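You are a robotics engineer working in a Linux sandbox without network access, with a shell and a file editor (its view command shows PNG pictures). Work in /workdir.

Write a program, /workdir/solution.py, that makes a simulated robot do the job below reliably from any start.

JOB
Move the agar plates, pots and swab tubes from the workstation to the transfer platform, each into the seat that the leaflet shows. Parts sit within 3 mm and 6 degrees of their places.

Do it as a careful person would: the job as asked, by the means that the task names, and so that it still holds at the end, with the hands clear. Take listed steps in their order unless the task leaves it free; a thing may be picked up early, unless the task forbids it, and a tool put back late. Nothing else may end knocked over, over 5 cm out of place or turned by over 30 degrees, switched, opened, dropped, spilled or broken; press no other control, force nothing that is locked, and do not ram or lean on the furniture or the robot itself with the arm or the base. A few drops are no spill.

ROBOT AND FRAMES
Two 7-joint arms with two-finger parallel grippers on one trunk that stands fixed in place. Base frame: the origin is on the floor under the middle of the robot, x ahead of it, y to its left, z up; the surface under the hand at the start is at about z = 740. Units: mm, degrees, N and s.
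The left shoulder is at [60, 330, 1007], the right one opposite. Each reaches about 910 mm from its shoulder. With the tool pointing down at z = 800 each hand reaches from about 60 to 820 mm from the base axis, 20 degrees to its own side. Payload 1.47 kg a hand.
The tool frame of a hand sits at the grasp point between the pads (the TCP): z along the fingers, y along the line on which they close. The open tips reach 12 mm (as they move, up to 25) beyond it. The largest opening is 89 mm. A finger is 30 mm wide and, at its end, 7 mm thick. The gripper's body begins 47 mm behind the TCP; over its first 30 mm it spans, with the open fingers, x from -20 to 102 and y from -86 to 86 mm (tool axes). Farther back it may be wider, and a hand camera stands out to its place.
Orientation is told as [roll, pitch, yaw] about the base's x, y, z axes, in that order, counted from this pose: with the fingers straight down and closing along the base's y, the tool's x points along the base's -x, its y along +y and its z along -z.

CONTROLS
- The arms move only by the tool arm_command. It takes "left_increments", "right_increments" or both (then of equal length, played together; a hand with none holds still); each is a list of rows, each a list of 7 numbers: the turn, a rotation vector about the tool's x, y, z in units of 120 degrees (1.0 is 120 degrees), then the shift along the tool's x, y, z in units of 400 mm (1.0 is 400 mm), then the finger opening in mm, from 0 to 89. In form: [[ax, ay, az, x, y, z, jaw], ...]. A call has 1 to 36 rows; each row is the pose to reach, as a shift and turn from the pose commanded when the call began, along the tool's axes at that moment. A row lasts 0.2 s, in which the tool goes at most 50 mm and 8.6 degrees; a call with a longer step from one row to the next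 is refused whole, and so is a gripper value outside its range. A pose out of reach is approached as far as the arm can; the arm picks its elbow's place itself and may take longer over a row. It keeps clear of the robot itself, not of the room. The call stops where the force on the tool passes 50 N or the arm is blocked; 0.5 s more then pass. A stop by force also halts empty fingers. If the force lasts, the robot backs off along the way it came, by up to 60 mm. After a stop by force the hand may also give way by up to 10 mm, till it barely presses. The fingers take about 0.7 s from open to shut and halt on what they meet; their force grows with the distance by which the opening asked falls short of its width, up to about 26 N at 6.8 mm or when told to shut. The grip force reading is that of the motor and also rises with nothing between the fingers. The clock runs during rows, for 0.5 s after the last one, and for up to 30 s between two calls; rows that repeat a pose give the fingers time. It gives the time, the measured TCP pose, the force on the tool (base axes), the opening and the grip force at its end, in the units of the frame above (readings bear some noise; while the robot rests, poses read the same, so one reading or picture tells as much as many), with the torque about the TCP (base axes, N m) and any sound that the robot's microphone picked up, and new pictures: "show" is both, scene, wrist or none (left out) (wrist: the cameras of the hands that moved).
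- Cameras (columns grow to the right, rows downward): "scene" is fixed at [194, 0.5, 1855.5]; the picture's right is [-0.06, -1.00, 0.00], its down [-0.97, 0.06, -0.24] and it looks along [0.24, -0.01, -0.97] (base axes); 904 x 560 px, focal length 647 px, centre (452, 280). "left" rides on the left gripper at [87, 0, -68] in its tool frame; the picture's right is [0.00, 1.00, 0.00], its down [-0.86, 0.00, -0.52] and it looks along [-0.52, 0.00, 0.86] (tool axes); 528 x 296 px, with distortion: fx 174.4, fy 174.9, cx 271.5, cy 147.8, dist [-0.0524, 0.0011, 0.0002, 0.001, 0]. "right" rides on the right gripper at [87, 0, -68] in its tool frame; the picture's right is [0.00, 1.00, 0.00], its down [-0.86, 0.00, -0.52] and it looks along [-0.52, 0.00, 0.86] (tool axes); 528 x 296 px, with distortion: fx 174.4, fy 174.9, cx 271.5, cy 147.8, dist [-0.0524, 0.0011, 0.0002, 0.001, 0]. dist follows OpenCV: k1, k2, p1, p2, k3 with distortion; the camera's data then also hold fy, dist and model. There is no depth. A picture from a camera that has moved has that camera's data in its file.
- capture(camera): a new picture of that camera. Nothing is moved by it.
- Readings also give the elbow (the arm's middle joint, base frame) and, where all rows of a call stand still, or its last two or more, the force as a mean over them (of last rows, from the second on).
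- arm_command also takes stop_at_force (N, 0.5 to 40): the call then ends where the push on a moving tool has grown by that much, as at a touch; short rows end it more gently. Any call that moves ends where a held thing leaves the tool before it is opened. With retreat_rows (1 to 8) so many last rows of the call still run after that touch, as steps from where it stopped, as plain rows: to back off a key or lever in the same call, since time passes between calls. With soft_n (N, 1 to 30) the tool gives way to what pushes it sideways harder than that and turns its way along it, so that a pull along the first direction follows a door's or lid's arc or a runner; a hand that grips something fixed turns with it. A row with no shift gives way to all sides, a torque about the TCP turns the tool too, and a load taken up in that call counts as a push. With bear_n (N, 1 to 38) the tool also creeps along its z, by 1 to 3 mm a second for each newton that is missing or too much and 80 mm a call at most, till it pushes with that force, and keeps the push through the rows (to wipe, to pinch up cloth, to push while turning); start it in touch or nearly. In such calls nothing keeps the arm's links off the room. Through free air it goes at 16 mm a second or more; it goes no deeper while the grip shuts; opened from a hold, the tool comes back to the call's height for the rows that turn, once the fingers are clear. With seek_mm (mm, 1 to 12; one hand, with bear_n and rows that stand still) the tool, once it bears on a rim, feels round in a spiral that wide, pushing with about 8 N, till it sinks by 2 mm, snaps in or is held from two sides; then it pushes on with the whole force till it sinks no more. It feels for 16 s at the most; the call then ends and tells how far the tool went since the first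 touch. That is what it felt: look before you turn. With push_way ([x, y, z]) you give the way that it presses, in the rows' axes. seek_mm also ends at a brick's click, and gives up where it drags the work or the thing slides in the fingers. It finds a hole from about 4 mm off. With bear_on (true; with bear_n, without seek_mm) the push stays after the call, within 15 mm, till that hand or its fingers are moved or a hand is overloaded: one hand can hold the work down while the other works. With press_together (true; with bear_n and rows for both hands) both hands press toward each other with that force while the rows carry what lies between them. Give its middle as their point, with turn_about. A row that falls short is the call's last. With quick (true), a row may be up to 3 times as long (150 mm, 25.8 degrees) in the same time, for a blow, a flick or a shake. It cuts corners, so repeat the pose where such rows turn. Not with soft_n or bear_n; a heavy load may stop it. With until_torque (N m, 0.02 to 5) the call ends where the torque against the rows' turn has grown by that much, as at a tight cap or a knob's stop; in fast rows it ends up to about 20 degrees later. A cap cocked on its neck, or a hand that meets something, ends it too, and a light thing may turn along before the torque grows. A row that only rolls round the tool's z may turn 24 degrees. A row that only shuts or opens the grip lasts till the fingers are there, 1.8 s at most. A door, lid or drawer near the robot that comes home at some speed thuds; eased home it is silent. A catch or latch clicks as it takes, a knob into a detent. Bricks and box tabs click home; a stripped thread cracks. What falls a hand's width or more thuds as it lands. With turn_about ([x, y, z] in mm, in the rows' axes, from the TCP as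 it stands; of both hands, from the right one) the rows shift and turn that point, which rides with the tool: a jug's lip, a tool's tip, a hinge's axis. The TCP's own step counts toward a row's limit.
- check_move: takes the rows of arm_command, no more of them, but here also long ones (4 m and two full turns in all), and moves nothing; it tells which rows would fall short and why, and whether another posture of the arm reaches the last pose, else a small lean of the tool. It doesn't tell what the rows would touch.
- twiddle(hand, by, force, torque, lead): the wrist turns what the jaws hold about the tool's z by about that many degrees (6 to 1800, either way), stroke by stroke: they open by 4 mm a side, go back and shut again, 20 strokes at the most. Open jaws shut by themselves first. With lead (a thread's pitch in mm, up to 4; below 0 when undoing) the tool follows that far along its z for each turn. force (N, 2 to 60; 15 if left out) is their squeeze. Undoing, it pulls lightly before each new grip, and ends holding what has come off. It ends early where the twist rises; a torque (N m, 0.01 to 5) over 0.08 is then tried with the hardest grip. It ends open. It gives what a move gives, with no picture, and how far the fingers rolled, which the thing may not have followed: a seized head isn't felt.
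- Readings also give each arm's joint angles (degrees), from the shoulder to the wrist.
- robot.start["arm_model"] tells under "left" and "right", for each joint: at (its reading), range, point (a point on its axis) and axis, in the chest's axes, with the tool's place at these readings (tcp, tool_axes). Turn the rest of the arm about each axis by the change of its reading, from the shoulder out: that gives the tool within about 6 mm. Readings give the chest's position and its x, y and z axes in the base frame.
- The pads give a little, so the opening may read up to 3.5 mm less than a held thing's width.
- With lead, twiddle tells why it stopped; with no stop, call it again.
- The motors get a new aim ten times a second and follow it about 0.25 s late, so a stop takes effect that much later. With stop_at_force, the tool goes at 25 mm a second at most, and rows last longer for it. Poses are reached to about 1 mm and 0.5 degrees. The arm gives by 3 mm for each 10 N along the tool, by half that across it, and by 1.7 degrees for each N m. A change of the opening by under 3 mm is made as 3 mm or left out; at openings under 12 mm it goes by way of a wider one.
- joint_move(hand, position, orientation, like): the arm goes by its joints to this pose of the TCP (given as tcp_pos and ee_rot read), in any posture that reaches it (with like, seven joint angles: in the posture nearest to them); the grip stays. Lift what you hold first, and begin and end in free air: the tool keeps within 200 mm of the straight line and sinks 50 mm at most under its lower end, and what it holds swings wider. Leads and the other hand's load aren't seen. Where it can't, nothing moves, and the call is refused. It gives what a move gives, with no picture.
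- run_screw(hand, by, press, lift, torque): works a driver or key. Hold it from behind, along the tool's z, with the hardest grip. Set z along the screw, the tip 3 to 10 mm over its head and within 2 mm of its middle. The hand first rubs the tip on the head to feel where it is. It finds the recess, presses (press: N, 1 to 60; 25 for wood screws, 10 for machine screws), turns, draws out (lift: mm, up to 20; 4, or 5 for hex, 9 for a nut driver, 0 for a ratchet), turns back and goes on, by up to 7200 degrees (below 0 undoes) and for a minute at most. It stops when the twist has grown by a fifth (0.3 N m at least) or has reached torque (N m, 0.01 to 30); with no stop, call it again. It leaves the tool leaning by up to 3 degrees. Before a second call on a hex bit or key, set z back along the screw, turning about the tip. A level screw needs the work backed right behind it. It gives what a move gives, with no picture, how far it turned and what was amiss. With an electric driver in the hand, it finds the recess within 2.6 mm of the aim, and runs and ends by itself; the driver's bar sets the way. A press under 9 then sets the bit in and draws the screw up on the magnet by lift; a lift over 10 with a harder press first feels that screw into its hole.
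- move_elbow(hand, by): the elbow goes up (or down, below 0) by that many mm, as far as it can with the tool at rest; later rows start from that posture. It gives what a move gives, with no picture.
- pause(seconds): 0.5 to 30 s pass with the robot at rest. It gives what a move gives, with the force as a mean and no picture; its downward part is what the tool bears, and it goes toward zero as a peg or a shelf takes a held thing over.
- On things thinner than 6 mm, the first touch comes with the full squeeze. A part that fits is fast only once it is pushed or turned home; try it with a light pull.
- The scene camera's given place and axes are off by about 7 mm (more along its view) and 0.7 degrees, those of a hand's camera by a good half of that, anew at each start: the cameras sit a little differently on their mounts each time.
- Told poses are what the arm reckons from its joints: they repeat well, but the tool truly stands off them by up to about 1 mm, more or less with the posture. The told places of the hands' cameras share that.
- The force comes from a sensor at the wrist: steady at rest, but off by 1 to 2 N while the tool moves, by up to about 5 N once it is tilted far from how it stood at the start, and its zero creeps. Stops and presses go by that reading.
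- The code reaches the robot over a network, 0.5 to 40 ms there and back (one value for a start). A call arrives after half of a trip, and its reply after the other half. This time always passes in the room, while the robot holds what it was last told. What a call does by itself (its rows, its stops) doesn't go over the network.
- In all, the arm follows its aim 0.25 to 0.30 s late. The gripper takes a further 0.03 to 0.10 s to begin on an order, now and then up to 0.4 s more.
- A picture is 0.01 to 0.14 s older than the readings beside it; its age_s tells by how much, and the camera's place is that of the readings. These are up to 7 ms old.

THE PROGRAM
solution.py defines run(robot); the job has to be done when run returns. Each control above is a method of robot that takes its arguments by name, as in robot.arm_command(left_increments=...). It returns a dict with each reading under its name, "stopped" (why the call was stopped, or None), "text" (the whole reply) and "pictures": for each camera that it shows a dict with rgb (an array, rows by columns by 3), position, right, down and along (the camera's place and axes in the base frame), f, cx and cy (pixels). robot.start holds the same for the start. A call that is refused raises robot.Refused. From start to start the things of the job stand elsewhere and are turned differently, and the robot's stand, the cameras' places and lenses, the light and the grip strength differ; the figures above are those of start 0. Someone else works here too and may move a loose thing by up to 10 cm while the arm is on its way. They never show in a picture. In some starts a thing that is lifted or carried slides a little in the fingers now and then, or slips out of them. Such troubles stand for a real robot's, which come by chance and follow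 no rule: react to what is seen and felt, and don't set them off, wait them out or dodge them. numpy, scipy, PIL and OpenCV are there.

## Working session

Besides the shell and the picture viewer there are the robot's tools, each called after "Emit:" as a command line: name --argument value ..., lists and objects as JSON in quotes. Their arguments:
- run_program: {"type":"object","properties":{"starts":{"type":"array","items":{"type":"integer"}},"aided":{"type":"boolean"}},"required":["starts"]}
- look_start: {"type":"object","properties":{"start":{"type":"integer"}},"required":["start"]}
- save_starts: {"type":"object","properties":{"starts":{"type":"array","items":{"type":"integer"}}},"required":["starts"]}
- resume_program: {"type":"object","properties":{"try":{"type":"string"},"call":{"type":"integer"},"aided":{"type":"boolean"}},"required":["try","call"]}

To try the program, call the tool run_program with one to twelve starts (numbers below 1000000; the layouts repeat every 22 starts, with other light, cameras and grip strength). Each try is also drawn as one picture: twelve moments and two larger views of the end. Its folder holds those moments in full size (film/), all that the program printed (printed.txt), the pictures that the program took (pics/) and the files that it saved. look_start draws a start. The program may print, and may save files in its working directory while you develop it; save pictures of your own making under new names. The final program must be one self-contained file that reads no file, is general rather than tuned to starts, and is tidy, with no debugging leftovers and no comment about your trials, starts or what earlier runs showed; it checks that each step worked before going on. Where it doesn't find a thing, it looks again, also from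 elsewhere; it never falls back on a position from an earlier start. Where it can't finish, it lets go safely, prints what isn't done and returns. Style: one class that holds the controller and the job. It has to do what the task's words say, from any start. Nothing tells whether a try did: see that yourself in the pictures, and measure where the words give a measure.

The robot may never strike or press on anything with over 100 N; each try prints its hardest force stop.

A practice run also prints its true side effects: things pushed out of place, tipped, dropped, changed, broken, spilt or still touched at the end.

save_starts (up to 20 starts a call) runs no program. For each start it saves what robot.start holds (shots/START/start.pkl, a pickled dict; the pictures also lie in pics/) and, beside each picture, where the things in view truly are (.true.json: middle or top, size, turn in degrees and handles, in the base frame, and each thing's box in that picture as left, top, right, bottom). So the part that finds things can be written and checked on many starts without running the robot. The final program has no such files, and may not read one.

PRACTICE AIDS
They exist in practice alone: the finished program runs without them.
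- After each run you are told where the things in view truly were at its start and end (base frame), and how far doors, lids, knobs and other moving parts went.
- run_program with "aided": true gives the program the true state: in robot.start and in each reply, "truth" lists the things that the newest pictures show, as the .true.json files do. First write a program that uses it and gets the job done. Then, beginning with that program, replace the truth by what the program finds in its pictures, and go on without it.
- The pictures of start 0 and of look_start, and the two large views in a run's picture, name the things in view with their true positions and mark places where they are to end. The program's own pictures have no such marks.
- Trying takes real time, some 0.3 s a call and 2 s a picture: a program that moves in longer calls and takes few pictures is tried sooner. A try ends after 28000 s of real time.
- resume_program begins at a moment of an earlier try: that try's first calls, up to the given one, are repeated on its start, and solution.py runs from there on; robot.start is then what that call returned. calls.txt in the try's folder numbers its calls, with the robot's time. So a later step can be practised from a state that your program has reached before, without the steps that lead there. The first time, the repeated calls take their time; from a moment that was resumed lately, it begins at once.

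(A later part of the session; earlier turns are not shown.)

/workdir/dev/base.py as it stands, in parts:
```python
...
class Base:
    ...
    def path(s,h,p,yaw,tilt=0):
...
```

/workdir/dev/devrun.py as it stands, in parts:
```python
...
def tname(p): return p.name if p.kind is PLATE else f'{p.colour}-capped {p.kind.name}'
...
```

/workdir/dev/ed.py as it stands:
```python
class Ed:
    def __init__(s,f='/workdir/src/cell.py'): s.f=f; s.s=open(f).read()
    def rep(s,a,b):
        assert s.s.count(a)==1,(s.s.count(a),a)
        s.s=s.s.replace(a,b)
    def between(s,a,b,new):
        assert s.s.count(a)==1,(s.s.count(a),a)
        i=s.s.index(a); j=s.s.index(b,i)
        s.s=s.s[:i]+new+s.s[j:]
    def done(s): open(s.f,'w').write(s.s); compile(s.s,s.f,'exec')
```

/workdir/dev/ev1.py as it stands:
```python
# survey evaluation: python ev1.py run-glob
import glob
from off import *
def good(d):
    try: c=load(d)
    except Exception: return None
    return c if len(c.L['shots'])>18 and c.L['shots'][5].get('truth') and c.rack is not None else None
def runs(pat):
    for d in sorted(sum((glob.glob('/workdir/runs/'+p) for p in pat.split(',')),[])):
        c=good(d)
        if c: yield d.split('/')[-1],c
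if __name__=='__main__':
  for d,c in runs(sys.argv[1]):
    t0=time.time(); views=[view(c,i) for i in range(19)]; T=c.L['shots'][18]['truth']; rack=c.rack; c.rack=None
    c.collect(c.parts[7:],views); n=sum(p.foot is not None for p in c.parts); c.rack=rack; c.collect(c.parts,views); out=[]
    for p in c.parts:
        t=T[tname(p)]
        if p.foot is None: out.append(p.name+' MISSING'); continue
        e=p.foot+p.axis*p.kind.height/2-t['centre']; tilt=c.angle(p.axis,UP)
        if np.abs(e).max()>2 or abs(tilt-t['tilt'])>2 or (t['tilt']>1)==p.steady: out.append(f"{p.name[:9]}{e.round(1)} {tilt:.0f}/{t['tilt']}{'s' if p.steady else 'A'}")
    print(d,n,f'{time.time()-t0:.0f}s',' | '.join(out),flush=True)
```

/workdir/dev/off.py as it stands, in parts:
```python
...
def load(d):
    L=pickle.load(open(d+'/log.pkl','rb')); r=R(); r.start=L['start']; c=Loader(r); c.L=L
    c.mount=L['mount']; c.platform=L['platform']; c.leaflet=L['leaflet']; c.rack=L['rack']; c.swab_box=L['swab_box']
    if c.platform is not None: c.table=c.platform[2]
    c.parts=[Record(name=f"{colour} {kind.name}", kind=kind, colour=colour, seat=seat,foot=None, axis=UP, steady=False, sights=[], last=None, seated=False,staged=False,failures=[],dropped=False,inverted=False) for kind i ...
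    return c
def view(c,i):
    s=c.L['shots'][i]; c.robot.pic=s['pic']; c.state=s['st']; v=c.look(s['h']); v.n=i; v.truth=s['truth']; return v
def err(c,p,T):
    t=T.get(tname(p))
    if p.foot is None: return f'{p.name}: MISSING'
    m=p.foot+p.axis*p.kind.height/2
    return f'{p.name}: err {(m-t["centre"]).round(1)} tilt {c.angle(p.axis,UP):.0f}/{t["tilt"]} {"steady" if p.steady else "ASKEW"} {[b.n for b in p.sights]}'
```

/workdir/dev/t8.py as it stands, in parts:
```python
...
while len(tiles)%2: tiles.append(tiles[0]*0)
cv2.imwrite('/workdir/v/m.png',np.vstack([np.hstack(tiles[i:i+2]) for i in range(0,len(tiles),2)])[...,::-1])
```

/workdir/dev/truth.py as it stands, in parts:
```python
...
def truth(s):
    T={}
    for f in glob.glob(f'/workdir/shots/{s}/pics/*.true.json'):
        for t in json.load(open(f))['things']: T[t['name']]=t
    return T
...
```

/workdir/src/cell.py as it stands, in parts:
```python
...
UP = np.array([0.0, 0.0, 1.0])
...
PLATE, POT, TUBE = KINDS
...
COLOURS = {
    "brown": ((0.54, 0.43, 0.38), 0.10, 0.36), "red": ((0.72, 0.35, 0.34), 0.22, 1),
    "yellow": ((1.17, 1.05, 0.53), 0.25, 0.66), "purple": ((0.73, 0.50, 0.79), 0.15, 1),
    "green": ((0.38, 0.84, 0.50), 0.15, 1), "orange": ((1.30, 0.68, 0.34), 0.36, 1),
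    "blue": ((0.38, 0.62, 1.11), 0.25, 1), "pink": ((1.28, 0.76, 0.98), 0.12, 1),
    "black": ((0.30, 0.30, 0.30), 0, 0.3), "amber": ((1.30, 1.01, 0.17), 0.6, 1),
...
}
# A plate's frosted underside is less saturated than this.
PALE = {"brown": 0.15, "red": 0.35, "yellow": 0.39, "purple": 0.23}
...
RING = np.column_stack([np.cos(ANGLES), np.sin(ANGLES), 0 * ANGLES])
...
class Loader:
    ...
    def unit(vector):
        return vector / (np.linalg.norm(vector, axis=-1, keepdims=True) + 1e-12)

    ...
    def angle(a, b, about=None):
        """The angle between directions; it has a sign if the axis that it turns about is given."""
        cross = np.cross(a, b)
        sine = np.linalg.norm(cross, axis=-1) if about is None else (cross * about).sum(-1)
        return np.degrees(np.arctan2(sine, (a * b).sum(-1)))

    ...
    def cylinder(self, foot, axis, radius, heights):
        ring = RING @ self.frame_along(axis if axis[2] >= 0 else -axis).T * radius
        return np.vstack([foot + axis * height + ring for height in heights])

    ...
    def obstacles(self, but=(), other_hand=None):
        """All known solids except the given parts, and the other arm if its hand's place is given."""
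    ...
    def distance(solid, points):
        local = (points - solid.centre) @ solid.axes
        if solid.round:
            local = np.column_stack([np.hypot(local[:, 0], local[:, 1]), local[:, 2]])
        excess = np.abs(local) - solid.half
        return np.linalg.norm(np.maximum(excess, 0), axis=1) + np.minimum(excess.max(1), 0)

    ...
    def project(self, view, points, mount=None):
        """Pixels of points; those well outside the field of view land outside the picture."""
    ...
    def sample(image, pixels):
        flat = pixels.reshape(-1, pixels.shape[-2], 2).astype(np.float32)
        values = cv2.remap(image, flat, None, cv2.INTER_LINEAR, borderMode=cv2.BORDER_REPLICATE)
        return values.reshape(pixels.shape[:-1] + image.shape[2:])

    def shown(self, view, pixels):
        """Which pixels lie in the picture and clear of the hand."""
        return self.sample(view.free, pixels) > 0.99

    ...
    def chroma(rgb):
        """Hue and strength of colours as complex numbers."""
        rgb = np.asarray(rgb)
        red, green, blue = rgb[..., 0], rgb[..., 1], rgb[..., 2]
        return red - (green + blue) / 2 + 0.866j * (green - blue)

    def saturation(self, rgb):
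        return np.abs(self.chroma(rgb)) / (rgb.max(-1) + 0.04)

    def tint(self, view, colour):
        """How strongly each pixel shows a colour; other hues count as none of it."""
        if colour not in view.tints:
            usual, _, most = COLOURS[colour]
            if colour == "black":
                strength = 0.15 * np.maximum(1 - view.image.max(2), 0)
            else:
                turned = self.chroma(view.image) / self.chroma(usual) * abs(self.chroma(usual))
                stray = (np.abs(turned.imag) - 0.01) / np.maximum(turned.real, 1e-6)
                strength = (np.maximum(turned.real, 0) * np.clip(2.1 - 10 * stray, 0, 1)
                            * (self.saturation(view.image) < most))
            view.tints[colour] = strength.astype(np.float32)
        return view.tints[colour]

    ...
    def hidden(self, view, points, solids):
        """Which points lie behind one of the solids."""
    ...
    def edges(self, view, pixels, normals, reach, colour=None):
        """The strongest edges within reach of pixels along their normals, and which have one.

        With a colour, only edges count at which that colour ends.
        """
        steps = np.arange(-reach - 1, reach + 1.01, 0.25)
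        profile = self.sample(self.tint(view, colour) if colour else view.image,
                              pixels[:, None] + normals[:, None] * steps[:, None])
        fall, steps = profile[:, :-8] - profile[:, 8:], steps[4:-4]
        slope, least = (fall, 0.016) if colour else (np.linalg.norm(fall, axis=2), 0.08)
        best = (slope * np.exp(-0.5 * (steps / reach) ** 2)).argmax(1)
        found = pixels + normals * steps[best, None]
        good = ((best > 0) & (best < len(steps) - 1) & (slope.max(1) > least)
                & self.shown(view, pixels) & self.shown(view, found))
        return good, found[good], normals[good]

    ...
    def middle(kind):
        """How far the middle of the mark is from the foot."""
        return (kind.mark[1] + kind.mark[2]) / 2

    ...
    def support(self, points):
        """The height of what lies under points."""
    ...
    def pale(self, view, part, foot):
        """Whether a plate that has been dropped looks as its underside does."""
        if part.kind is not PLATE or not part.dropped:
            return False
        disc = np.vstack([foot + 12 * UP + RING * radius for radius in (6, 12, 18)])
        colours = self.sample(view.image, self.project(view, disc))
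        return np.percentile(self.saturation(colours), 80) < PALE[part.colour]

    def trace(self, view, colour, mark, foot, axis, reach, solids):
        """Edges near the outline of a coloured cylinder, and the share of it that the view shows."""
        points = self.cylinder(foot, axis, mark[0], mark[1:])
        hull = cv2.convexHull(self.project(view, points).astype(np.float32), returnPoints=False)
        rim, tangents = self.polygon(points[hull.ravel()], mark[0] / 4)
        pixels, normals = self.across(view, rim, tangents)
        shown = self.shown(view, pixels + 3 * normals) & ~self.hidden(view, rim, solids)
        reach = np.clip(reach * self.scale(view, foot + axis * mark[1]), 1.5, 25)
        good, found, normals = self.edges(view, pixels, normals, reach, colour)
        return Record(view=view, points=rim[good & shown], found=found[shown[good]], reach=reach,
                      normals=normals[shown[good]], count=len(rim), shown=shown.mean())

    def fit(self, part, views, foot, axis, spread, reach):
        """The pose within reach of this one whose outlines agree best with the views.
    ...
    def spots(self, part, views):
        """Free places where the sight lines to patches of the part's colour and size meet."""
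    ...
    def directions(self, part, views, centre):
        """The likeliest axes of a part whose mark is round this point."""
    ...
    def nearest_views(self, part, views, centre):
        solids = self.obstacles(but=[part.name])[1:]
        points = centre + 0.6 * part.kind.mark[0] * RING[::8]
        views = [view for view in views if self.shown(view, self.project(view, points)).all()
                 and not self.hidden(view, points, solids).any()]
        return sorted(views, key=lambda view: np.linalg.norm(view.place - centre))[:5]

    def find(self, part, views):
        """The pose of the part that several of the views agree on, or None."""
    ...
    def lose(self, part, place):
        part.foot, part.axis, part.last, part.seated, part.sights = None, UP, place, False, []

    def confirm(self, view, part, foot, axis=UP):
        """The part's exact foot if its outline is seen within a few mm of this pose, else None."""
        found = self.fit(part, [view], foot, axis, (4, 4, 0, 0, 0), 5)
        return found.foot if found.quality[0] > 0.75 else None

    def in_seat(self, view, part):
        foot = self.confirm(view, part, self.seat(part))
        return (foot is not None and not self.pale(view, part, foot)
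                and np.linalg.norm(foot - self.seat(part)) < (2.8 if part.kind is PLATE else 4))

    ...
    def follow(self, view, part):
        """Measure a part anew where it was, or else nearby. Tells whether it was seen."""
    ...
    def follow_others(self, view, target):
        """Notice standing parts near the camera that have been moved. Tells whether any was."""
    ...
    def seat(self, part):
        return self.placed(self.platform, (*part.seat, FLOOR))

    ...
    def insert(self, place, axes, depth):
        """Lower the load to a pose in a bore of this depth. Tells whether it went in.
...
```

```bash
cd /workdir/dev; cat > /tmp/e.py <<'EOF'
import sys; sys.path.insert(0,'/workdir/dev')
from ed import Ed
e=Ed()
e.between('''    def find(self, part, views):''','''    def lose(self''','''    def find(self, part, views):
        """The pose of the part that several of the views agree on, or None."""
        kind, best = part.kind, None
        solids = self.obstacles(but=[part.name])
        for centre in self.spots(part, views):
            near = self.nearest_views(part, views, centre)
            for axis in [UP] + self.directions(part, near, centre) if len(near) > 1 else ():
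                found = self.fit(part, near, centre - axis * self.middle(kind), axis,
                                 (9, 9, 9, 12, 12), 0.25 * kind.radius + 3)
                ends = self.cylinder(found.foot, found.axis, kind.bore, (0, kind.height))
                resting = min(self.distance(solid, ends).min() for solid in solids) < 11
                upright = found.axis[2] > 0.96
                found.merit = (found.agreed - 0.35 * found.shown).sum() + 0.5 * upright
                if (resting and found.quality[0] > 0.6 and (upright or found.quality[-1] > 0.3)
                        and (found.agreed[0] > 0.45).sum() > 1
                        and (best is None or found.merit > best.merit)):
                    best = found
            if best and best.quality.min() > 0.5 and best.agreed[0].sum() > 3.5:
                break
        return best

    def adopt(self, part, found):
        """Take a finding as the part's pose; one that nearly rests on a level is put exactly so."""
        kind, foot, axis, views = part.kind, found.foot, found.axis, found.views
        centre = foot + axis * self.middle(kind)
        if axis[2] > 0.7:
            level = float(self.support(centre))
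            inner, rim, outer = (self.support(centre + RING * reach)
                                 for reach in (5, kind.bore - 1.5, kind.sprawl))
            even = inner.min() == level == rim.max() or kind is TUBE
            doubt = 20 if kind is TUBE else 10 if outer.max() == level else 5
            flat = np.r_[centre[:2], level], UP, (9, 9, 0, 0, 0)
            foot[2] = max(foot[2], min(level, outer.min()))
        else:
            way = self.unit(self.unit(axis * [1, 1, 0]) + np.tan(np.radians(kind.slope)) * UP)
            levels = self.support(np.linspace(foot, centre + axis * 7, 6))
            even, doubt = np.ptp(levels) == 0 and kind is not PLATE, 10
            flat = (np.r_[centre[:2], levels[0] + kind.radius] - way * self.middle(kind), way,
                    (9, 9, 0, 9, 0))
        part.steady = False
        if even:
            rest = self.fit(part, views, *flat, 3)
            near = self.angle(rest.axis, axis) < doubt and abs(rest.foot[2] - foot[2]) < 4
            if rest.agreed.sum() > (0.75 if near else 0.97) * found.agreed[:len(rest.agreed)].sum():
                foot, axis, part.steady = rest.foot, rest.axis, True
        part.foot, part.axis, part.last, part.sights = foot, axis, foot, views
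        part.inverted = axis[2] > 0.7 and all(self.pale(view, part, foot) for view in views)

''')
e.done()
EOF
python /tmp/e.py; (python ev1.py '019_start4*,019_start5[123],012*' > /tmp/a.txt 2>&1 &  python ev1.py '019_start5[4567],017*' > /tmp/b.txt 2>&1; wait); cat /tmp/a.txt /tmp/b.txt
```

```text
012_start1 3 25s brown aga[-0.7 -2.8 -0.7] 0/0s
012_start2 3 28s green pot[-1.  -0.7 -0.6] 86/86s
012_start4 3 23s 
012_start6 3 24s 
019_start44 3 22s brown aga[-2.5 -0.6 -0.1] 0/0s | orange po[-2.7  0.5  0.4] 0/0s
019_start47 3 21s yellow ag[ 0.7  1.3 -2.3] 13/11A
019_start49 3 20s 
019_start51 3 19s 
019_start52 3 22s yellow ag[-3.8 -1.5 -0.4] 0/0s | red agar [-2.   0.5 -0.4] 0/0s | orange po[-2.5 -1.3  0.1] 0/0s
019_start53 3 19s yellow ag[ 0.5 -0.1 -2.1] 10/11A
017_start1 3 26s yellow ag[ 0.  -0.3 -2. ] 9/8A | red agar [-1.1 -0.7 -2.4] 7/10A | brown aga[-0.9 -2.8 -0.6] 0/0s
017_start2 3 26s green pot[-1.3 -0.3 -0.4] 86/86s
019_start54 3 22s orange po[-2.  -1.2  0.5] 7/0A
019_start55 3 24s brown aga[ 0.1 -0.  -1.8] 16/13A
019_start56 3 21s purple ag[ 0.2  0.5 -3.1] 9/8A
019_start57 3 22s 
```

```bash
cd /workdir/dev; cat > t10.py <<'EOF'
from ev1 import *
import re
rng=np.random.default_rng(1)
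def settruth(c,T):
    for p in c.parts:
        t=T.get(tname(p)); p.sights=[]; p.seated=False
        if t is None or t['tilt']>2: p.foot=None; continue
        p.axis=UP; p.steady=True; p.foot=np.array(t['centre'])-UP*p.kind.height/2; p.foot[2]=float(c.support(p.foot)) if p.kind is not TUBE else p.foot[2]-0.4
        p.seated=np.linalg.norm(p.foot-c.seat(p))<3
for d,c in runs(sys.argv[1]):
    txt=open(f'/workdir/runs/{d}/dev.txt').read(); out=[]; E=[]; Q=[]
    sights={int(n):name for n,name in re.findall(r'sight (\d+) ([a-z ]+):',txt)}
    for n,name in sights.items():
        v=view(c,n); settruth(c,v.truth); p=[q for q in c.parts if q.name==name][0]
        if p.foot is None: continue
        true=p.foot.copy(); a=rng.uniform(0,7); p.foot=true+3*np.array([np.cos(a),np.sin(a),0])
        q=c.fit(p,[v],p.foot,UP,(4,4,0,0,0),5); Q.append(q.quality[0])
        f=c.confirm(v,p,p.foot)
        if f is None: out.append(f'{n} {name[:9]} q{q.quality[0]:.2f} shown{q.shown[0,0]:.2f}')
        else:
            e=(f-true)[:2]; E.append(np.abs(e).max())
            if E[-1]>2: out.append(f'{n} {name[:9]} e{e.round(1)}')
        # pushed aside
        p.foot=true+70*np.array([np.cos(a),np.sin(a),0]); ok=c.follow(v,p)
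        if not ok or np.linalg.norm(p.foot-true)>3: out.append(f'{n} {name[:9]} SHIFT {ok} {ok and (p.foot-true).round()}')
        p.foot=true
        if c.follow_others(v,p): out.append(f'{n} OTHERS')
    # seats
    bad=[];cnt=0
    for n,s in enumerate(c.L['shots'][:100]):
        if n-1 in sights and n not in sights and not s['load']:
            v=view(c,n); settruth(c,v.truth); p=[q for q in c.parts if q.name==sights[n-1]][0]
            if p.seated:
                cnt+=1
                if not c.in_seat(v,p): q=c.fit(p,[v],c.seat(p),UP,(4,4,0,0,0),5); bad.append(f'{n} {p.name[:9]} q{q.quality[0]:.2f} s{q.shown[0,0]:.2f} {(q.foot-c.seat(p)).round(1)}')
            for o in c.parts:
                if not o.seated and c.in_seat(v,o): bad.append(f'{n} FALSE {o.name}')
    print(d,'n',len(E),'mean %.2f'%np.mean(E),'qmin %.2f'%min(Q),' | '.join(out),'|| seats',cnt,bad,flush=True)
EOF
(python t10.py '019_start4*,019_start5[12]' > /tmp/a.txt 2>&1 &  python t10.py '019_start5[34567]' > /tmp/b.txt 2>&1; wait); cat /tmp/a.txt /tmp/b.txt
```

```text
019_start44 n 24 mean 1.12 qmin 0.79  || seats 9 ['48 green swa q0.36 s1.00 [0.1 0.5 0. ]', '55 pink swab q0.33 s1.00 [0.1 0.6 0. ]']
019_start47 n 26 mean 0.81 qmin 0.72 19 purple ag q0.72 shown1.00 | 19 purple ag SHIFT False False | 59 pink swab SHIFT False False || seats 10 ['55 green swa q0.17 s1.00 [ 2.7 -0.1  0. ]', '61 pink swab q0.29 s1.00 [0.3 0.9 0. ]']
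019_start49 n 21 mean 1.14 qmin 0.70 29 brown aga q0.70 shown1.00 | 29 brown aga SHIFT False False | 44 green swa e[-2.1 -0.1] | 44 green swa SHIFT False False || seats 8 ['46 green swa q0.29 s1.00 [-0.7  1.5  0. ]', '53 pink swab q0.21 s1.00 [0. 0. 0.]']
019_start51 n 23 mean 0.78 qmin 0.74 34 brown aga q0.74 shown1.00 || seats 10 ['47 green swa q0.33 s1.00 [1.3 1.6 0. ]', '53 pink swab q0.37 s1.00 [-0.2 -0.6  0. ]']
019_start52 n 31 mean 1.07 qmin 0.57 29 red agar  q0.57 shown0.47 | 29 red agar  SHIFT False False | 37 brown aga SHIFT False False | 48 green pot e[-2.3 -1.3] | 49 green pot e[-2.  -1.3] || seats 7 ['61 green swa q0.48 s1.00 [1.2 3.1 0. ]']
019_start53 n 54 mean 0.92 qmin 0.35 32 purple ag e[ 2.  -0.6] | 54 red agar  q0.35 shown1.00 | 54 red agar  SHIFT True [-3. -9.  0.] | 89 purple ag e[ 2.3 -0.7] || seats 8 ['80 green swa q0.28 s1.00 [1.9 0.6 0. ]', '86 pink swab q0.34 s1.00 [1.  0.4 0. ]']
019_start54 n 25 mean 1.01 qmin 0.70 20 purple ag SHIFT False False | 32 red agar  SHIFT False False | 34 red agar  SHIFT False False | 37 brown aga q0.70 shown1.00 | 37 brown aga SHIFT False False || seats 9 ['60 pink swab q0.34 s1.00 [1.1 1.6 0. ]']
019_start55 n 33 mean 0.93 qmin 0.00 40 brown aga q0.74 shown1.00 | 93 yellow ag q0.00 shown0.06 | 93 yellow ag SHIFT False False | 94 yellow ag q0.00 shown0.00 | 94 yellow ag SHIFT False False | 95 yellow ag q0.00 shown0.00 | 95 yellow ag SHIFT False False | 96 yellow ag e[-0.2  5.3] | 96 yellow ag SHIFT False False | 97 yellow ag e[-0.6  5.8] | 97 yellow ag SHIFT False False | 98 yellow ag q0.00 shown0.00 | 98 yellow ag SHIFT False False | 99 yellow ag q0.00 shown0.00 | 99 yellow ag SHIFT False False | 100 yellow ag q0.00 shown0.00 | 100 yellow ag SHIFT False False | 101 yellow ag q0.00 shown0.00 | 101 yellow ag SHIFT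 False False | 102 yellow ag SHIFT False False | 103 yellow ag q0.24 shown0.24 | 103 yellow ag SHIFT False False | 104 yellow ag q0.00 shown0.00 | 104 yellow ag SHIFT False False | 105 yellow ag q0.53 shown0.35 | 105 yellow ag SHIFT False False | 123 yellow ag q0.00 shown0.00 | 123 yellow ag SHIFT False False | 124 yellow ag q0.00 shown0.00 | 124 yellow ag SHIFT False False | 125 yellow ag q0.00 shown0.00 | 125 yellow ag SHIFT False False | 126 yellow ag q0.00 shown0.00 | 126 yellow ag SHIFT False False | 127 yellow ag q0.00 shown0.00 | 127 yellow ag SHIFT False False | 128 yellow ag q0.49 shown0.29 | 128 yellow ag SHIFT False False | 129 yellow ag q0.00 shown0.00 | 129 yellow ag SHIFT False False | 130 yellow ag q0.68 shown0.44 | 130 yellow ag SHIFT False False | 131 yellow ag q0.57 shown0.41 | 131 yellow ag SHIFT False False | 132 yellow ag q0.00 shown0.00 | 132 yellow ag SHIFT False False | 133 yellow ag q0.00 shown0.00 | 133 yellow ag SHIFT False False | 134 yellow ag q0.68 shown0.44 | 134 yellow ag SHIFT False False | 135 yellow ag q0.53 shown0.38 | 135 yellow ag SHIFT False False | 136 yellow ag q0.00 shown0.00 | 136 yellow ag SHIFT False False || seats 8 ['84 pink swab q0.53 s1.00 [-3.4 -0.6  0. ]']
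019_start56 n 24 mean 0.92 qmin 0.76 32 red agar  SHIFT False False | 52 green swa e[-2.3  0.1] | 59 pink swab e[-2.  -0.6] || seats 10 ['54 green swa q0.25 s1.00 [2.2 2.3 0. ]', '60 pink swab q0.33 s1.00 [0.2 1.  0. ]']
019_start57 n 46 mean 1.22 qmin 0.00 51 red agar  q0.00 shown0.00 | 51 red agar  SHIFT False False | 52 red agar  q0.41 shown0.32 | 52 red agar  SHIFT False False | 53 red agar  q0.00 shown0.00 | 53 red agar  SHIFT False False | 55 brown aga q0.00 shown0.00 | 55 brown aga SHIFT False False | 56 brown aga q0.00 shown0.00 | 56 brown aga SHIFT False False | 89 brown aga q0.00 shown0.00 | 89 brown aga SHIFT False False | 90 brown aga q0.00 shown0.00 | 90 brown aga SHIFT False False | 96 orange po e[-2.1  0.5] || seats 2 []
```

```bash
cd /workdir/dev; cat > t11.py <<'EOF'
from ev1 import *
tiles=[]
for spec in sys.argv[1:]:
    r,n,i=spec.split(':'); c=load('/workdir/runs/'+r); v=view(c,int(n)); p=c.parts[int(i)]; t=v.truth[tname(p)]
    foot=np.array(t['centre'])-UP*p.kind.height/2; ctr=foot+UP*c.middle(p.kind); px=c.project(v,ctr[None]); Z=6 if p.kind is TUBE else 3
    tr=c.trace(v,p.colour,p.kind.mark,foot,UP,2.5,[])
    for im in (np.clip(v.image*150,0,255).astype(np.uint8),np.repeat(np.clip(c.tint(v,p.colour)*500,0,255).astype(np.uint8)[...,None],3,2)):
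        im=cv2.resize(im,None,fx=Z,fy=Z,interpolation=cv2.INTER_LINEAR)
        for x,y in ((c.project(v,tr.points)+0.5)*Z).astype(int): cv2.circle(im,(int(x),int(y)),1,(0,255,255),-1)
        for x,y in ((tr.found+0.5)*Z).astype(int): cv2.circle(im,(int(x),int(y)),1,(255,0,0),-1)
        im=cv2.copyMakeBorder(im,150,150,150,150,cv2.BORDER_CONSTANT); x,y=((px[0]+0.5)*Z+150).astype(int)
        im=im[y-150:y+150,x-150:x+150].copy(); cv2.putText(im,spec[4:],(5,20),0,0.6,(0,255,255),1); tiles.append(im)
while len(tiles)%4: tiles.append(tiles[0]*0)
cv2.imwrite('/workdir/v/m.png',np.vstack([np.hstack(tiles[i:i+4]) for i in range(0,len(tiles),4)])[...,::-1])
EOF
python t11.py 019_start44:48:7 019_start44:55:9 019_start47:55:7 019_start47:19:0 019_start49:29:3 019_start53:54:2 019_start49:44:7 019_start52:48:6
```

```text
(no output)
```

View /workdir/v/m.png

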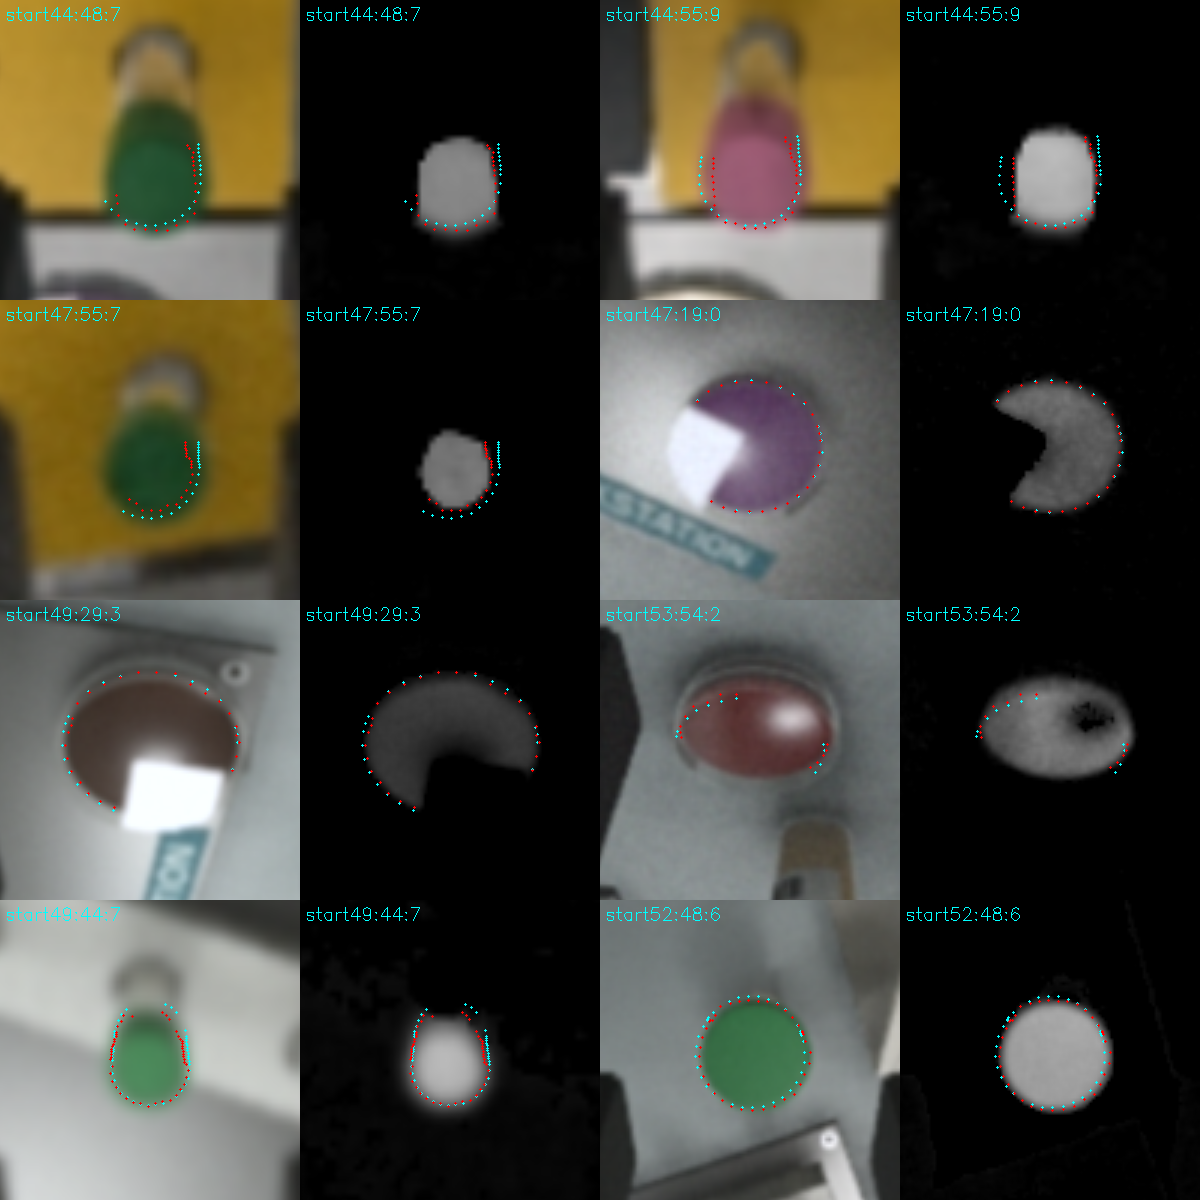

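```bash
cd /workdir/dev; cat > /tmp/e.py <<'EOF'
import sys; sys.path.insert(0,'/workdir/dev')
from ed import Ed
e=Ed()
e.rep('''# A plate's frosted underside''','''# How far a hue may stray: little, unless nothing else on the bench is near it.
LEEWAY = dict.fromkeys(COLOURS, 12) | {"green": 35, "blue": 22, "purple": 22, "pink": 20}
# A plate's frosted underside''')
e.between('''                stray = (np.abs(turned.imag) - 0.01)''','''            view.tints[colour] = strength''','''                stray = np.degrees(np.arctan2(np.abs(turned.imag) - 0.01, turned.real))
                strength = (np.maximum(turned.real, 0) * np.clip(2 - 2 * stray / LEEWAY[colour], 0, 1)
                            * (self.saturation(view.image) < most))
''')
e.between('''        steps = np.arange(-reach - 1, reach + 1.01, 0.25)''','''        best = (slope * np.exp''','''        steps = np.arange(-reach - 2, reach + 2.01, 0.25)
        probes = pixels[:, None] + normals[:, None] * steps[:, None]
        profile, steps = self.sample(view.image, probes), steps[8:-8]
        fall = profile[:, 4:-12] - profile[:, 12:-4]
        slope, least = np.linalg.norm(fall, axis=2), 0.08
        if colour:
            tint = self.sample(self.tint(view, colour), probes)
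            ends = np.clip(3 * (tint[:, :-16] - tint[:, 16:]) / (tint[:, :-16] + 0.02) - 0.5, 0, 1)
            slope = ends * (0.1 * slope if colour == "black" else np.abs(self.chroma(fall)))
            least = 0.016
''')
e.rep('''        shown = self.shown(view, pixels + 3 * normals) & ~self.hidden(view, rim, solids)
''','''        glare = self.sample(view.image, pixels - 2 * normals).min(1) > 1.4
        shown = self.shown(view, pixels + 3 * normals) & ~glare & ~self.hidden(view, rim, solids)
''')
e.done()
EOF
python /tmp/e.py; python --version; python t11.py 019_start44:48:7 019_start44:55:9 019_start47:55:7 019_start47:19:0 019_start49:29:3 019_start44:51:8 019_start49:44:7 019_start52:48:6;  sed -i "s/    for n,name in sights.items():/    if d in('019_start55','019_start57'): sights={n:x for n,x in sights.items() if n<50}\n    for n,name in sights.items():/" t10.py; (python t10.py '019_start4*,019_start5[12]' > /tmp/a.txt 2>&1 &  python t10.py '019_start5[34567]' > /tmp/b.txt 2>&1; wait); cat /tmp/a.txt /tmp/b.txt | cut -c1-600
```

```text
Python 3.13.15
019_start44 n 24 mean 1.08 qmin 0.93  || seats 9 []
019_start47 n 27 mean 0.81 qmin 0.87  || seats 10 []
019_start49 n 22 mean 1.14 qmin 0.90  || seats 8 ['46 green swa q0.69 s1.00 [-0.9 -0.7  0. ]']
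019_start51 n 24 mean 0.84 qmin 0.89  || seats 10 []
019_start52 n 31 mean 1.05 qmin 0.57 29 red agar  q0.57 shown0.47 | 29 red agar  SHIFT False False | 48 green pot e[-2.1 -1.3] | 49 green pot e[-2.1 -1.3] || seats 7 []
019_start53 n 54 mean 0.90 qmin 0.57 54 red agar  q0.57 shown1.00 | 54 red agar  SHIFT True [-3. -9.  0.] | 89 purple ag e[ 2.3 -0.5] || seats 8 []
019_start54 n 26 mean 0.88 qmin 0.82 32 red agar  SHIFT False False || seats 9 []
019_start55 n 15 mean 0.52 qmin 0.94  || seats 4 []
019_start56 n 24 mean 0.94 qmin 0.84 59 pink swab e[-2.1 -0.5] || seats 10 ['54 green swa q0.74 s1.00 [ 0.7 -0.2  0. ]']
019_start57 n 26 mean 1.32 qmin 0.91 27 purple ag e[-2.1  0.4] || seats 1 []
```

View /workdir/v/m.png

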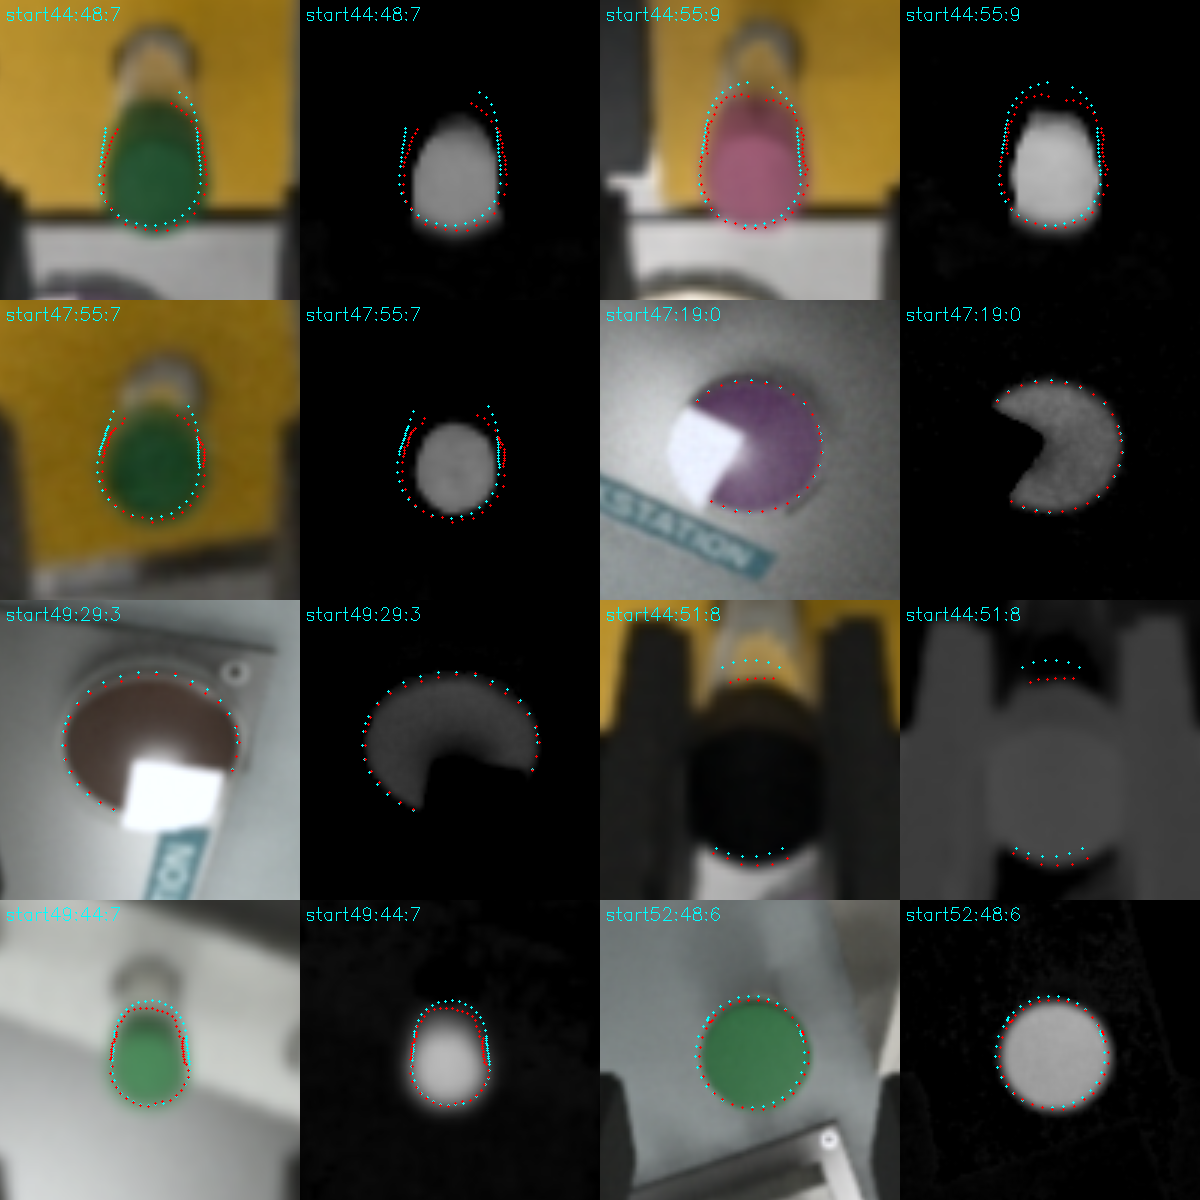

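```bash
cd /workdir/dev; cat > /tmp/e.py <<'EOF'
import sys; sys.path.insert(0,'/workdir/dev')
from ed import Ed
e=Ed()
e.rep("mark=(7.3, 64.0, 85.0)","mark=(7.3, 66.0, 85.0)")
e.rep("return found.foot if found.quality[0] > 0.75 else None","return found.foot if found.quality[0] > 0.62 else None")
e.rep("if found.quality[0] > 0.8]","if found.quality[0] > 0.72]")
e.done()
EOF
python /tmp/e.py; cd ../runs; grep -E "SLIP|SEARCHED|FORCED|INV" 019_*/dev.txt 017_*/dev.txt 016_*/dev.txt 015_*/dev.txt| sed 's/.dev.txt:\[[^]]*\]//' | cut -c1-150 | awk '{k=$1; c[k]++; if (c[k]<9) print}'
```

```text
019_start52 SLIP purple agar plate from [533. 262. 777.] at [460. -65. 850.] t 6.0 stopped in row 1
019_start52   SEARCHED 21 purple agar plate: err [-0.6 -0.7 -0.4] tilt 0/0 steady n1 [418.0, -9.0, 748.0]
019_start52   SEARCHED 30 red agar plate: err [-2.  -0.1 -0.4] tilt 0/0 steady n1 [582.0, 205.0, 754.0]
019_start52   SEARCHED 51 orange pot: err [ 0.1 -1.8  2.7] tilt 10/0 ASKEW n1 [647.0, 186.0, 781.0]
019_start52 SLIP black swab tube from [722. 189. 834.] at [ 474. -214.  938.] t 8.3 stopped in row 2
019_start52   SEARCHED 67 black swab tube: err [-24.1  56.5   2.4] tilt 90/89 ASKEW n3 [446.0, -138.0, 747.0]
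019_start52   SEARCHED 83 black swab tube: MISSING [446.0, -138.0, 747.0]
019_start52   SEARCHED 87 black swab tube: err [-25.1  56.5   0.8] tilt 90/89 ASKEW n3 [446.0, -138.0, 747.0]
019_start53   SEARCHED 68 orange pot: err [-0.1  0.2  0. ] tilt 0/0 ASKEW n1 [707.0, -28.0, 775.0]
019_start55 SLIP blue pot from [520. 272. 816.] at [623. 122. 886.] t 4.0 stopped in row 5
019_start55   SEARCHED 45 blue pot: err [-2.8  5.2 -1.3] tilt 90/86 ASKEW n2 [623.0, 247.0, 759.0]
019_start55 SLIP orange pot from [757. 250. 816.] at [459. -12. 852.] t 4.4 stopped in row 1
019_start55   SEARCHED 57 orange pot: err [  19.9 -248.1   46.6] tilt 90/86 ASKEW n2 [565.0, 40.0, 765.0]
019_start55   SEARCHED 62 orange pot: err [  33.3 -324.9   51.6] tilt 90/86 ASKEW n2 [565.0, 40.0, 765.0]
019_start55   SEARCHED 92 yellow agar plate: err [-49.8 362.4 -46.7] tilt 19/0 ASKEW n2 [607.0, -323.0, 800.0]
019_start57   SEARCHED 80 brown agar plate: MISSING [557.0, -146.0, 800.0]
019_start57   SEARCHED 88 brown agar plate: err [ 46.  251.1 -46.4] tilt 0/0 steady n2 [557.0, -146.0, 800.0]
017_start1   SEARCHED 21 purple agar plate: err [-0.4 -1.6 -0.6] tilt 0/0 steady n1 [613.0, 100.0, 754.0]
017_start1   sight 26 yellow agar plate: err [-0.5 -0.8 -2.1] tilt 6/8 ASKEW INV n4
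017_start1   sight 27 yellow agar plate: err [-0.5 -1.4 -1. ] tilt 9/8 ASKEW INV n4
017_start1   sight 29 yellow agar plate: err [-0.3 -0.1 -0.6] tilt 0/0 steady INV n0
017_start1   sight 30 yellow agar plate: err [-0.2  0.3 -0.6] tilt 0/0 steady INV n0
017_start1   SEARCHED 31 yellow agar plate: err [-0.1 -0.3 -0.6] tilt 0/180 steady INV n1 [375.0, -46.0, 748.0]
017_start1   sight 32 yellow agar plate: err [-0.4  0.3 -0.6] tilt 0/180 steady INV n1
017_start1   sight 33 yellow agar plate: err [-0.2  0.3 -0.6] tilt 0/180 steady INV n1
017_start2   sight 25 yellow agar plate: err [ 0.1  0.1 -0.5] tilt 0/0 steady INV n4
017_start2   sight 26 yellow agar plate: err [ 0.3 -0.2 -0.5] tilt 0/0 steady INV n4
017_start2   SEARCHED 27 yellow agar plate: err [-0.3  0.9 -0.5] tilt 0/180 steady INV n1 [412.0, -32.0, 748.0]
017_start2   sight 28 yellow agar plate: err [-0.4 -0.5 -0.5] tilt 0/180 steady INV n1
017_start2   sight 29 yellow agar plate: err [-0.4 -0.3 -0.5] tilt 0/180 steady INV n1
017_start2   SEARCHED 30 yellow agar plate: err [ 0.1  1.2 -0.5] tilt 0/0 steady n1 [408.0, -34.0, 748.0]
017_start2   sight 42 brown agar plate: err [-1.2  0.5 -0.5] tilt 0/0 steady INV n4
017_start2   sight 43 brown agar plate: err [-1.   1.1 -0.5] tilt 0/0 steady INV n4
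016_start0   sight 19 yellow agar plate: err [-0.1 -1.1  0.2] tilt 0/0 steady INV n4
016_start0   sight 20 yellow agar plate: err [-0.  -1.   0.2] tilt 0/0 steady INV n4
016_start0   sight 22 yellow agar plate: err [-0.3 -1.1  0.2] tilt 0/0 steady INV n0
016_start0   sight 23 yellow agar plate: err [-0.6 -0.7  0.2] tilt 0/0 steady INV n0
016_start0   sight 25 yellow agar plate: err [-0.3 -0.7  0.2] tilt 0/0 steady INV n0
016_start0   sight 26 yellow agar plate: err [-0.3 -0.6  0.2] tilt 0/0 steady INV n0
016_start0   sight 28 yellow agar plate: err [ 0.2 -0.6  0.2] tilt 0/0 steady INV n0
016_start0   sight 29 yellow agar plate: err [ 0.3 -0.6  0.2] tilt 0/0 steady INV n0
015_start0   SEARCHED 144 yellow agar plate: err [-170.4 -344.5   -6.3] tilt 0/0 steady n1 [576.0, 70.0, 754.0]
015_start0   SEARCHED 147 yellow agar plate: err [-124.7 -347.4   -6.3] tilt 0/0 steady n1 [576.0, 70.0, 754.0]
015_start0   SEARCHED 181 red agar plate: err [-298.9   33.8   -6.3] tilt 0/0 steady n2 [636.0, 176.0, 754.0]
015_start0   SEARCHED 195 red agar plate: err [-298.8   33.5   -6.3] tilt 0/0 steady n2 [636.0, 176.0, 754.0]
015_start0   SEARCHED 209 red agar plate: err [-299.    33.9   -6.3] tilt 0/0 steady n2 [636.0, 176.0, 754.0]
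015_start0   SEARCHED 228 red agar plate: err [-309.5   44.3   -6.3] tilt 0/0 steady n3 [636.0, 176.0, 754.0]
015_start0   SEARCHED 242 red agar plate: err [-295.1   31.    -6.3] tilt 0/0 steady n2 [636.0, 176.0, 754.0]
015_start0   SEARCHED 249 red agar plate: err [-291.4 -394.6   -6.3] tilt 0/0 steady n1 [636.0, 176.0, 754.0]
```

```bash
cd /workdir/dev; cat > t12.py <<'EOF'
from ev1 import *
def settruth(c,T):
    for p in c.parts:
        t=T.get(tname(p)); p.sights=[]; p.seated=False; p.foot=None
        if t is None or t['tilt']>2: continue
        p.axis=UP; p.steady=True; p.foot=np.array(t['centre'])-UP*p.kind.height/2
        p.seated=np.linalg.norm(p.foot-c.seat(p))<3
for spec in sys.argv[1:]:
    r,a,b,i=spec.split(':'); c=load('/workdir/runs/'+r); views=[view(c,n) for n in range(int(a),int(b)+1)]; T=views[-1].truth
    settruth(c,T); p=c.parts[int(i)]; p.foot=None; p.seated=False; p.dropped=True; t0=time.time()
    f=c.find(p,views)
    if f: c.adopt(p,f)
    print(spec,err(c,p,T),'INV' if p.inverted else '',f and (f.quality.round(2),f.agreed[0].round(1)),f'{time.time()-t0:.1f}s')
EOF
python t12.py 019_start52:20:21:0 019_start52:64:67:8 019_start52:64:65:8 019_start52:68:83:8 019_start52:84:87:8 019_start55:44:45:4 019_start55:42:45:4 019_start55:56:57:5 019_start55:56:62:5 019_start55:63:92:5 019_start57:57:80:3 019_start57:57:80:2 017_start1:29:31:1 017_start1:31:33:1 017_start2:27:29:1; grep -E "FORCED|SEARCHED|INV" ../runs/017_start[12]/dev.txt | grep -v sight | sed 's/.*runs.//; s/.dev.txt:\[[^]]*\]//' | cut -c1-150 | head -30
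```

```text
019_start52:20:21:0 purple agar plate: MISSING  None 0.1s
019_start52:64:67:8 black swab tube: err [-0.9 -0.8 -0.5] tilt 89/89 steady [65, 67, 64, 66]  (array([0.75, 0.9 ]), array([0.6, 0.7, 0.8, 0.9])) 1.9s
019_start52:64:65:8 black swab tube: err [-0.9 -0.8 -0.5] tilt 89/89 steady [65, 64]  (array([0.72, 0.92]), array([0.6, 0.8])) 0.6s
019_start52:68:83:8 black swab tube: err [-0.9 -0.1 -0.5] tilt 89/89 steady [68, 69, 72, 71, 74]  (array([0.73, 0.86]), array([0.7, 0.7, 0.7, 0.8, 0.8])) 1.8s
019_start52:84:87:8 black swab tube: err [-1.1 -1.   1.6] tilt 92/89 ASKEW [85, 84, 87]  (array([0.72, 0.92]), array([0.7, 0.8, 0.7])) 1.1s
019_start55:44:45:4 blue pot: MISSING  None 0.1s
019_start55:42:45:4 blue pot: MISSING  None 0.2s
019_start55:56:57:5 orange pot: MISSING  None 0.1s
019_start55:56:62:5 orange pot: err [ 0.9  1.4 -0.4] tilt 86/86 steady [60, 57, 61]  (array([0.8 , 0.86]), array([0.7, 0.8, 0.8])) 1.0s
019_start55:63:92:5 orange pot: err [ 0.7  1.5 -0.4] tilt 86/86 steady [72, 71, 87, 88, 90]  (array([0.75, 0.93]), array([0.7, 0.7, 0.9, 0.7, 0.7])) 2.5s
019_start57:57:80:3 brown agar plate: err [-0.1 -0.8  0.1] tilt 6/0 ASKEW [72, 64, 57, 70, 58]  (array([0.91]), array([0.8, 1. , 0.9, 0.9, 0.9])) 1.3s
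019_start57:57:80:2 red agar plate: err [-1.1 -0.1 -0.4] tilt 0/0 steady [57, 59, 60, 58, 77]  (array([0.99]), array([1., 1., 1., 1., 1.])) 1.3s
017_start1:29:31:1 yellow agar plate: MISSING  None 0.1s
017_start1:31:33:1 yellow agar plate: MISSING  None 0.1s
017_start2:27:29:1 yellow agar plate: MISSING  None 0.2s
017_start1   SEARCHED 21 purple agar plate: err [-0.4 -1.6 -0.6] tilt 0/0 steady n1 [613.0, 100.0, 754.0]
017_start1   SEARCHED 31 yellow agar plate: err [-0.1 -0.3 -0.6] tilt 0/180 steady INV n1 [375.0, -46.0, 748.0]
017_start1   SEARCHED 34 yellow agar plate: err [ 0.1 -1.3 -0.6] tilt 0/0 steady n1 [379.0, -45.0, 748.0]
017_start1   SEARCHED 47 brown agar plate: err [ 0.6 -1.4 -0.8] tilt 12/180 ASKEW INV n2 [371.0, -49.0, 748.0]
017_start1   SEARCHED 61 brown agar plate: err [365.7 396.1  21.8] tilt 90/180 ASKEW n2 [380.0, -95.0, 748.0]
017_start1   SEARCHED 77 brown agar plate: err [344.  -96.3  16.2] tilt 90/180 ASKEW n3 [380.0, -95.0, 748.0]
017_start1   SEARCHED 93 brown agar plate: err [190.4 -95.4  73.5] tilt 90/180 ASKEW n2 [380.0, -95.0, 748.0]
017_start1   SEARCHED 119 brown agar plate: MISSING [380.0, -95.0, 748.0]
017_start1   SEARCHED 143 brown agar plate: err [-23.1 148.8  18.4] tilt 90/180 ASKEW n4 [380.0, -95.0, 748.0]
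017_start1   SEARCHED 224 brown agar plate: MISSING [381.0, -94.0, 748.0]
017_start1   SEARCHED 248 brown agar plate: MISSING [381.0, -94.0, 748.0]
017_start1   SEARCHED 272 brown agar plate: MISSING [381.0, -94.0, 748.0]
017_start1   SEARCHED 296 brown agar plate: MISSING [381.0, -94.0, 748.0]
017_start1   SEARCHED 320 brown agar plate: MISSING [381.0, -94.0, 748.0]
017_start1   SEARCHED 344 brown agar plate: MISSING [381.0, -94.0, 748.0]
017_start1   SEARCHED 368 brown agar plate: MISSING [381.0, -94.0, 748.0]
017_start1   SEARCHED 392 brown agar plate: MISSING [381.0, -94.0, 748.0]
017_start1   SEARCHED 416 brown agar plate: MISSING [381.0, -94.0, 748.0]
017_start1   SEARCHED 440 brown agar plate: MISSING [381.0, -94.0, 748.0]
017_start1   SEARCHED 460 brown agar plate: err [265.   -3.4  51.4] tilt 1/180 ASKEW n4 [381.0, -94.0, 748.0]
017_start1   SEARCHED 500 brown agar plate: err [-3.8 -0.7 -0.6] tilt 0/180 steady INV n2 [382.0, -93.0, 748.0]
017_start1   SEARCHED 503 brown agar plate: err [-0.3 -0.6 -0.6] tilt 0/0 steady n1 [380.0, -47.0, 748.0]
017_start2   SEARCHED 27 yellow agar plate: err [-0.3  0.9 -0.5] tilt 0/180 steady INV n1 [412.0, -32.0, 748.0]
017_start2   SEARCHED 30 yellow agar plate: err [ 0.1  1.2 -0.5] tilt 0/0 steady n1 [408.0, -34.0, 748.0]
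017_start2   SEARCHED 45 brown agar plate: err [-0.   0.8 -0.5] tilt 0/180 steady INV n2 [412.0, -32.0, 748.0]
017_start2   SEARCHED 50 brown agar plate: err [-0.1  0.9 -0.5] tilt 0/0 steady n1 [411.0, -29.0, 748.0]
```

```bash
cd /workdir/dev; python t12.py 017_start1:45:47:3 017_start1:48:52:3 017_start1:48:61:3 017_start1:62:66:3 017_start1:62:77:3 017_start1:78:82:3 017_start1:120:125:3 017_start2:44:47:3; python t6.py 017_start1 "range(48,62)" 3 | grep -v False | sed 's/np.float64//g' | cut -c1-200
```

```text
017_start1:45:47:3 brown agar plate: err [-0.  -0.6 -0.6] tilt 0/180 steady [47, 46] INV (array([0.99]), array([1., 1.])) 0.2s
017_start1:48:52:3 brown agar plate: MISSING  None 0.3s
017_start1:48:61:3 brown agar plate: MISSING  None 1.1s
017_start1:62:66:3 brown agar plate: MISSING  None 0.2s
017_start1:62:77:3 brown agar plate: MISSING  None 0.6s
017_start1:78:82:3 brown agar plate: MISSING  None 0.2s
017_start1:120:125:3 brown agar plate: MISSING  None 0.2s
017_start2:44:47:3 brown agar plate: err [ 0.8  0.5 -0.5] tilt 0/180 steady [47, 46, 44, 45] INV (array([0.91]), array([0.9, 0.9, 0.9, 0.9])) 0.3s
[380. -95. 748.] 180
48 shown True size 21.0 nblobs 0 []
49 shown True size 26.7 nblobs 0 []
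50 shown True size 27.7 nblobs 0 []
51 shown True size 22.5 nblobs 2 []
52 shown True size 28.4 nblobs 4 []
53 shown True size 16.5 nblobs 0 []
54 shown True size 16.4 nblobs 1 []
55 shown True size 16.4 nblobs 0 []
56 shown True size 16.4 nblobs 1 []
58 shown True size 16.3 nblobs 0 []
61 shown True size 16.2 nblobs 0 []
[]
```

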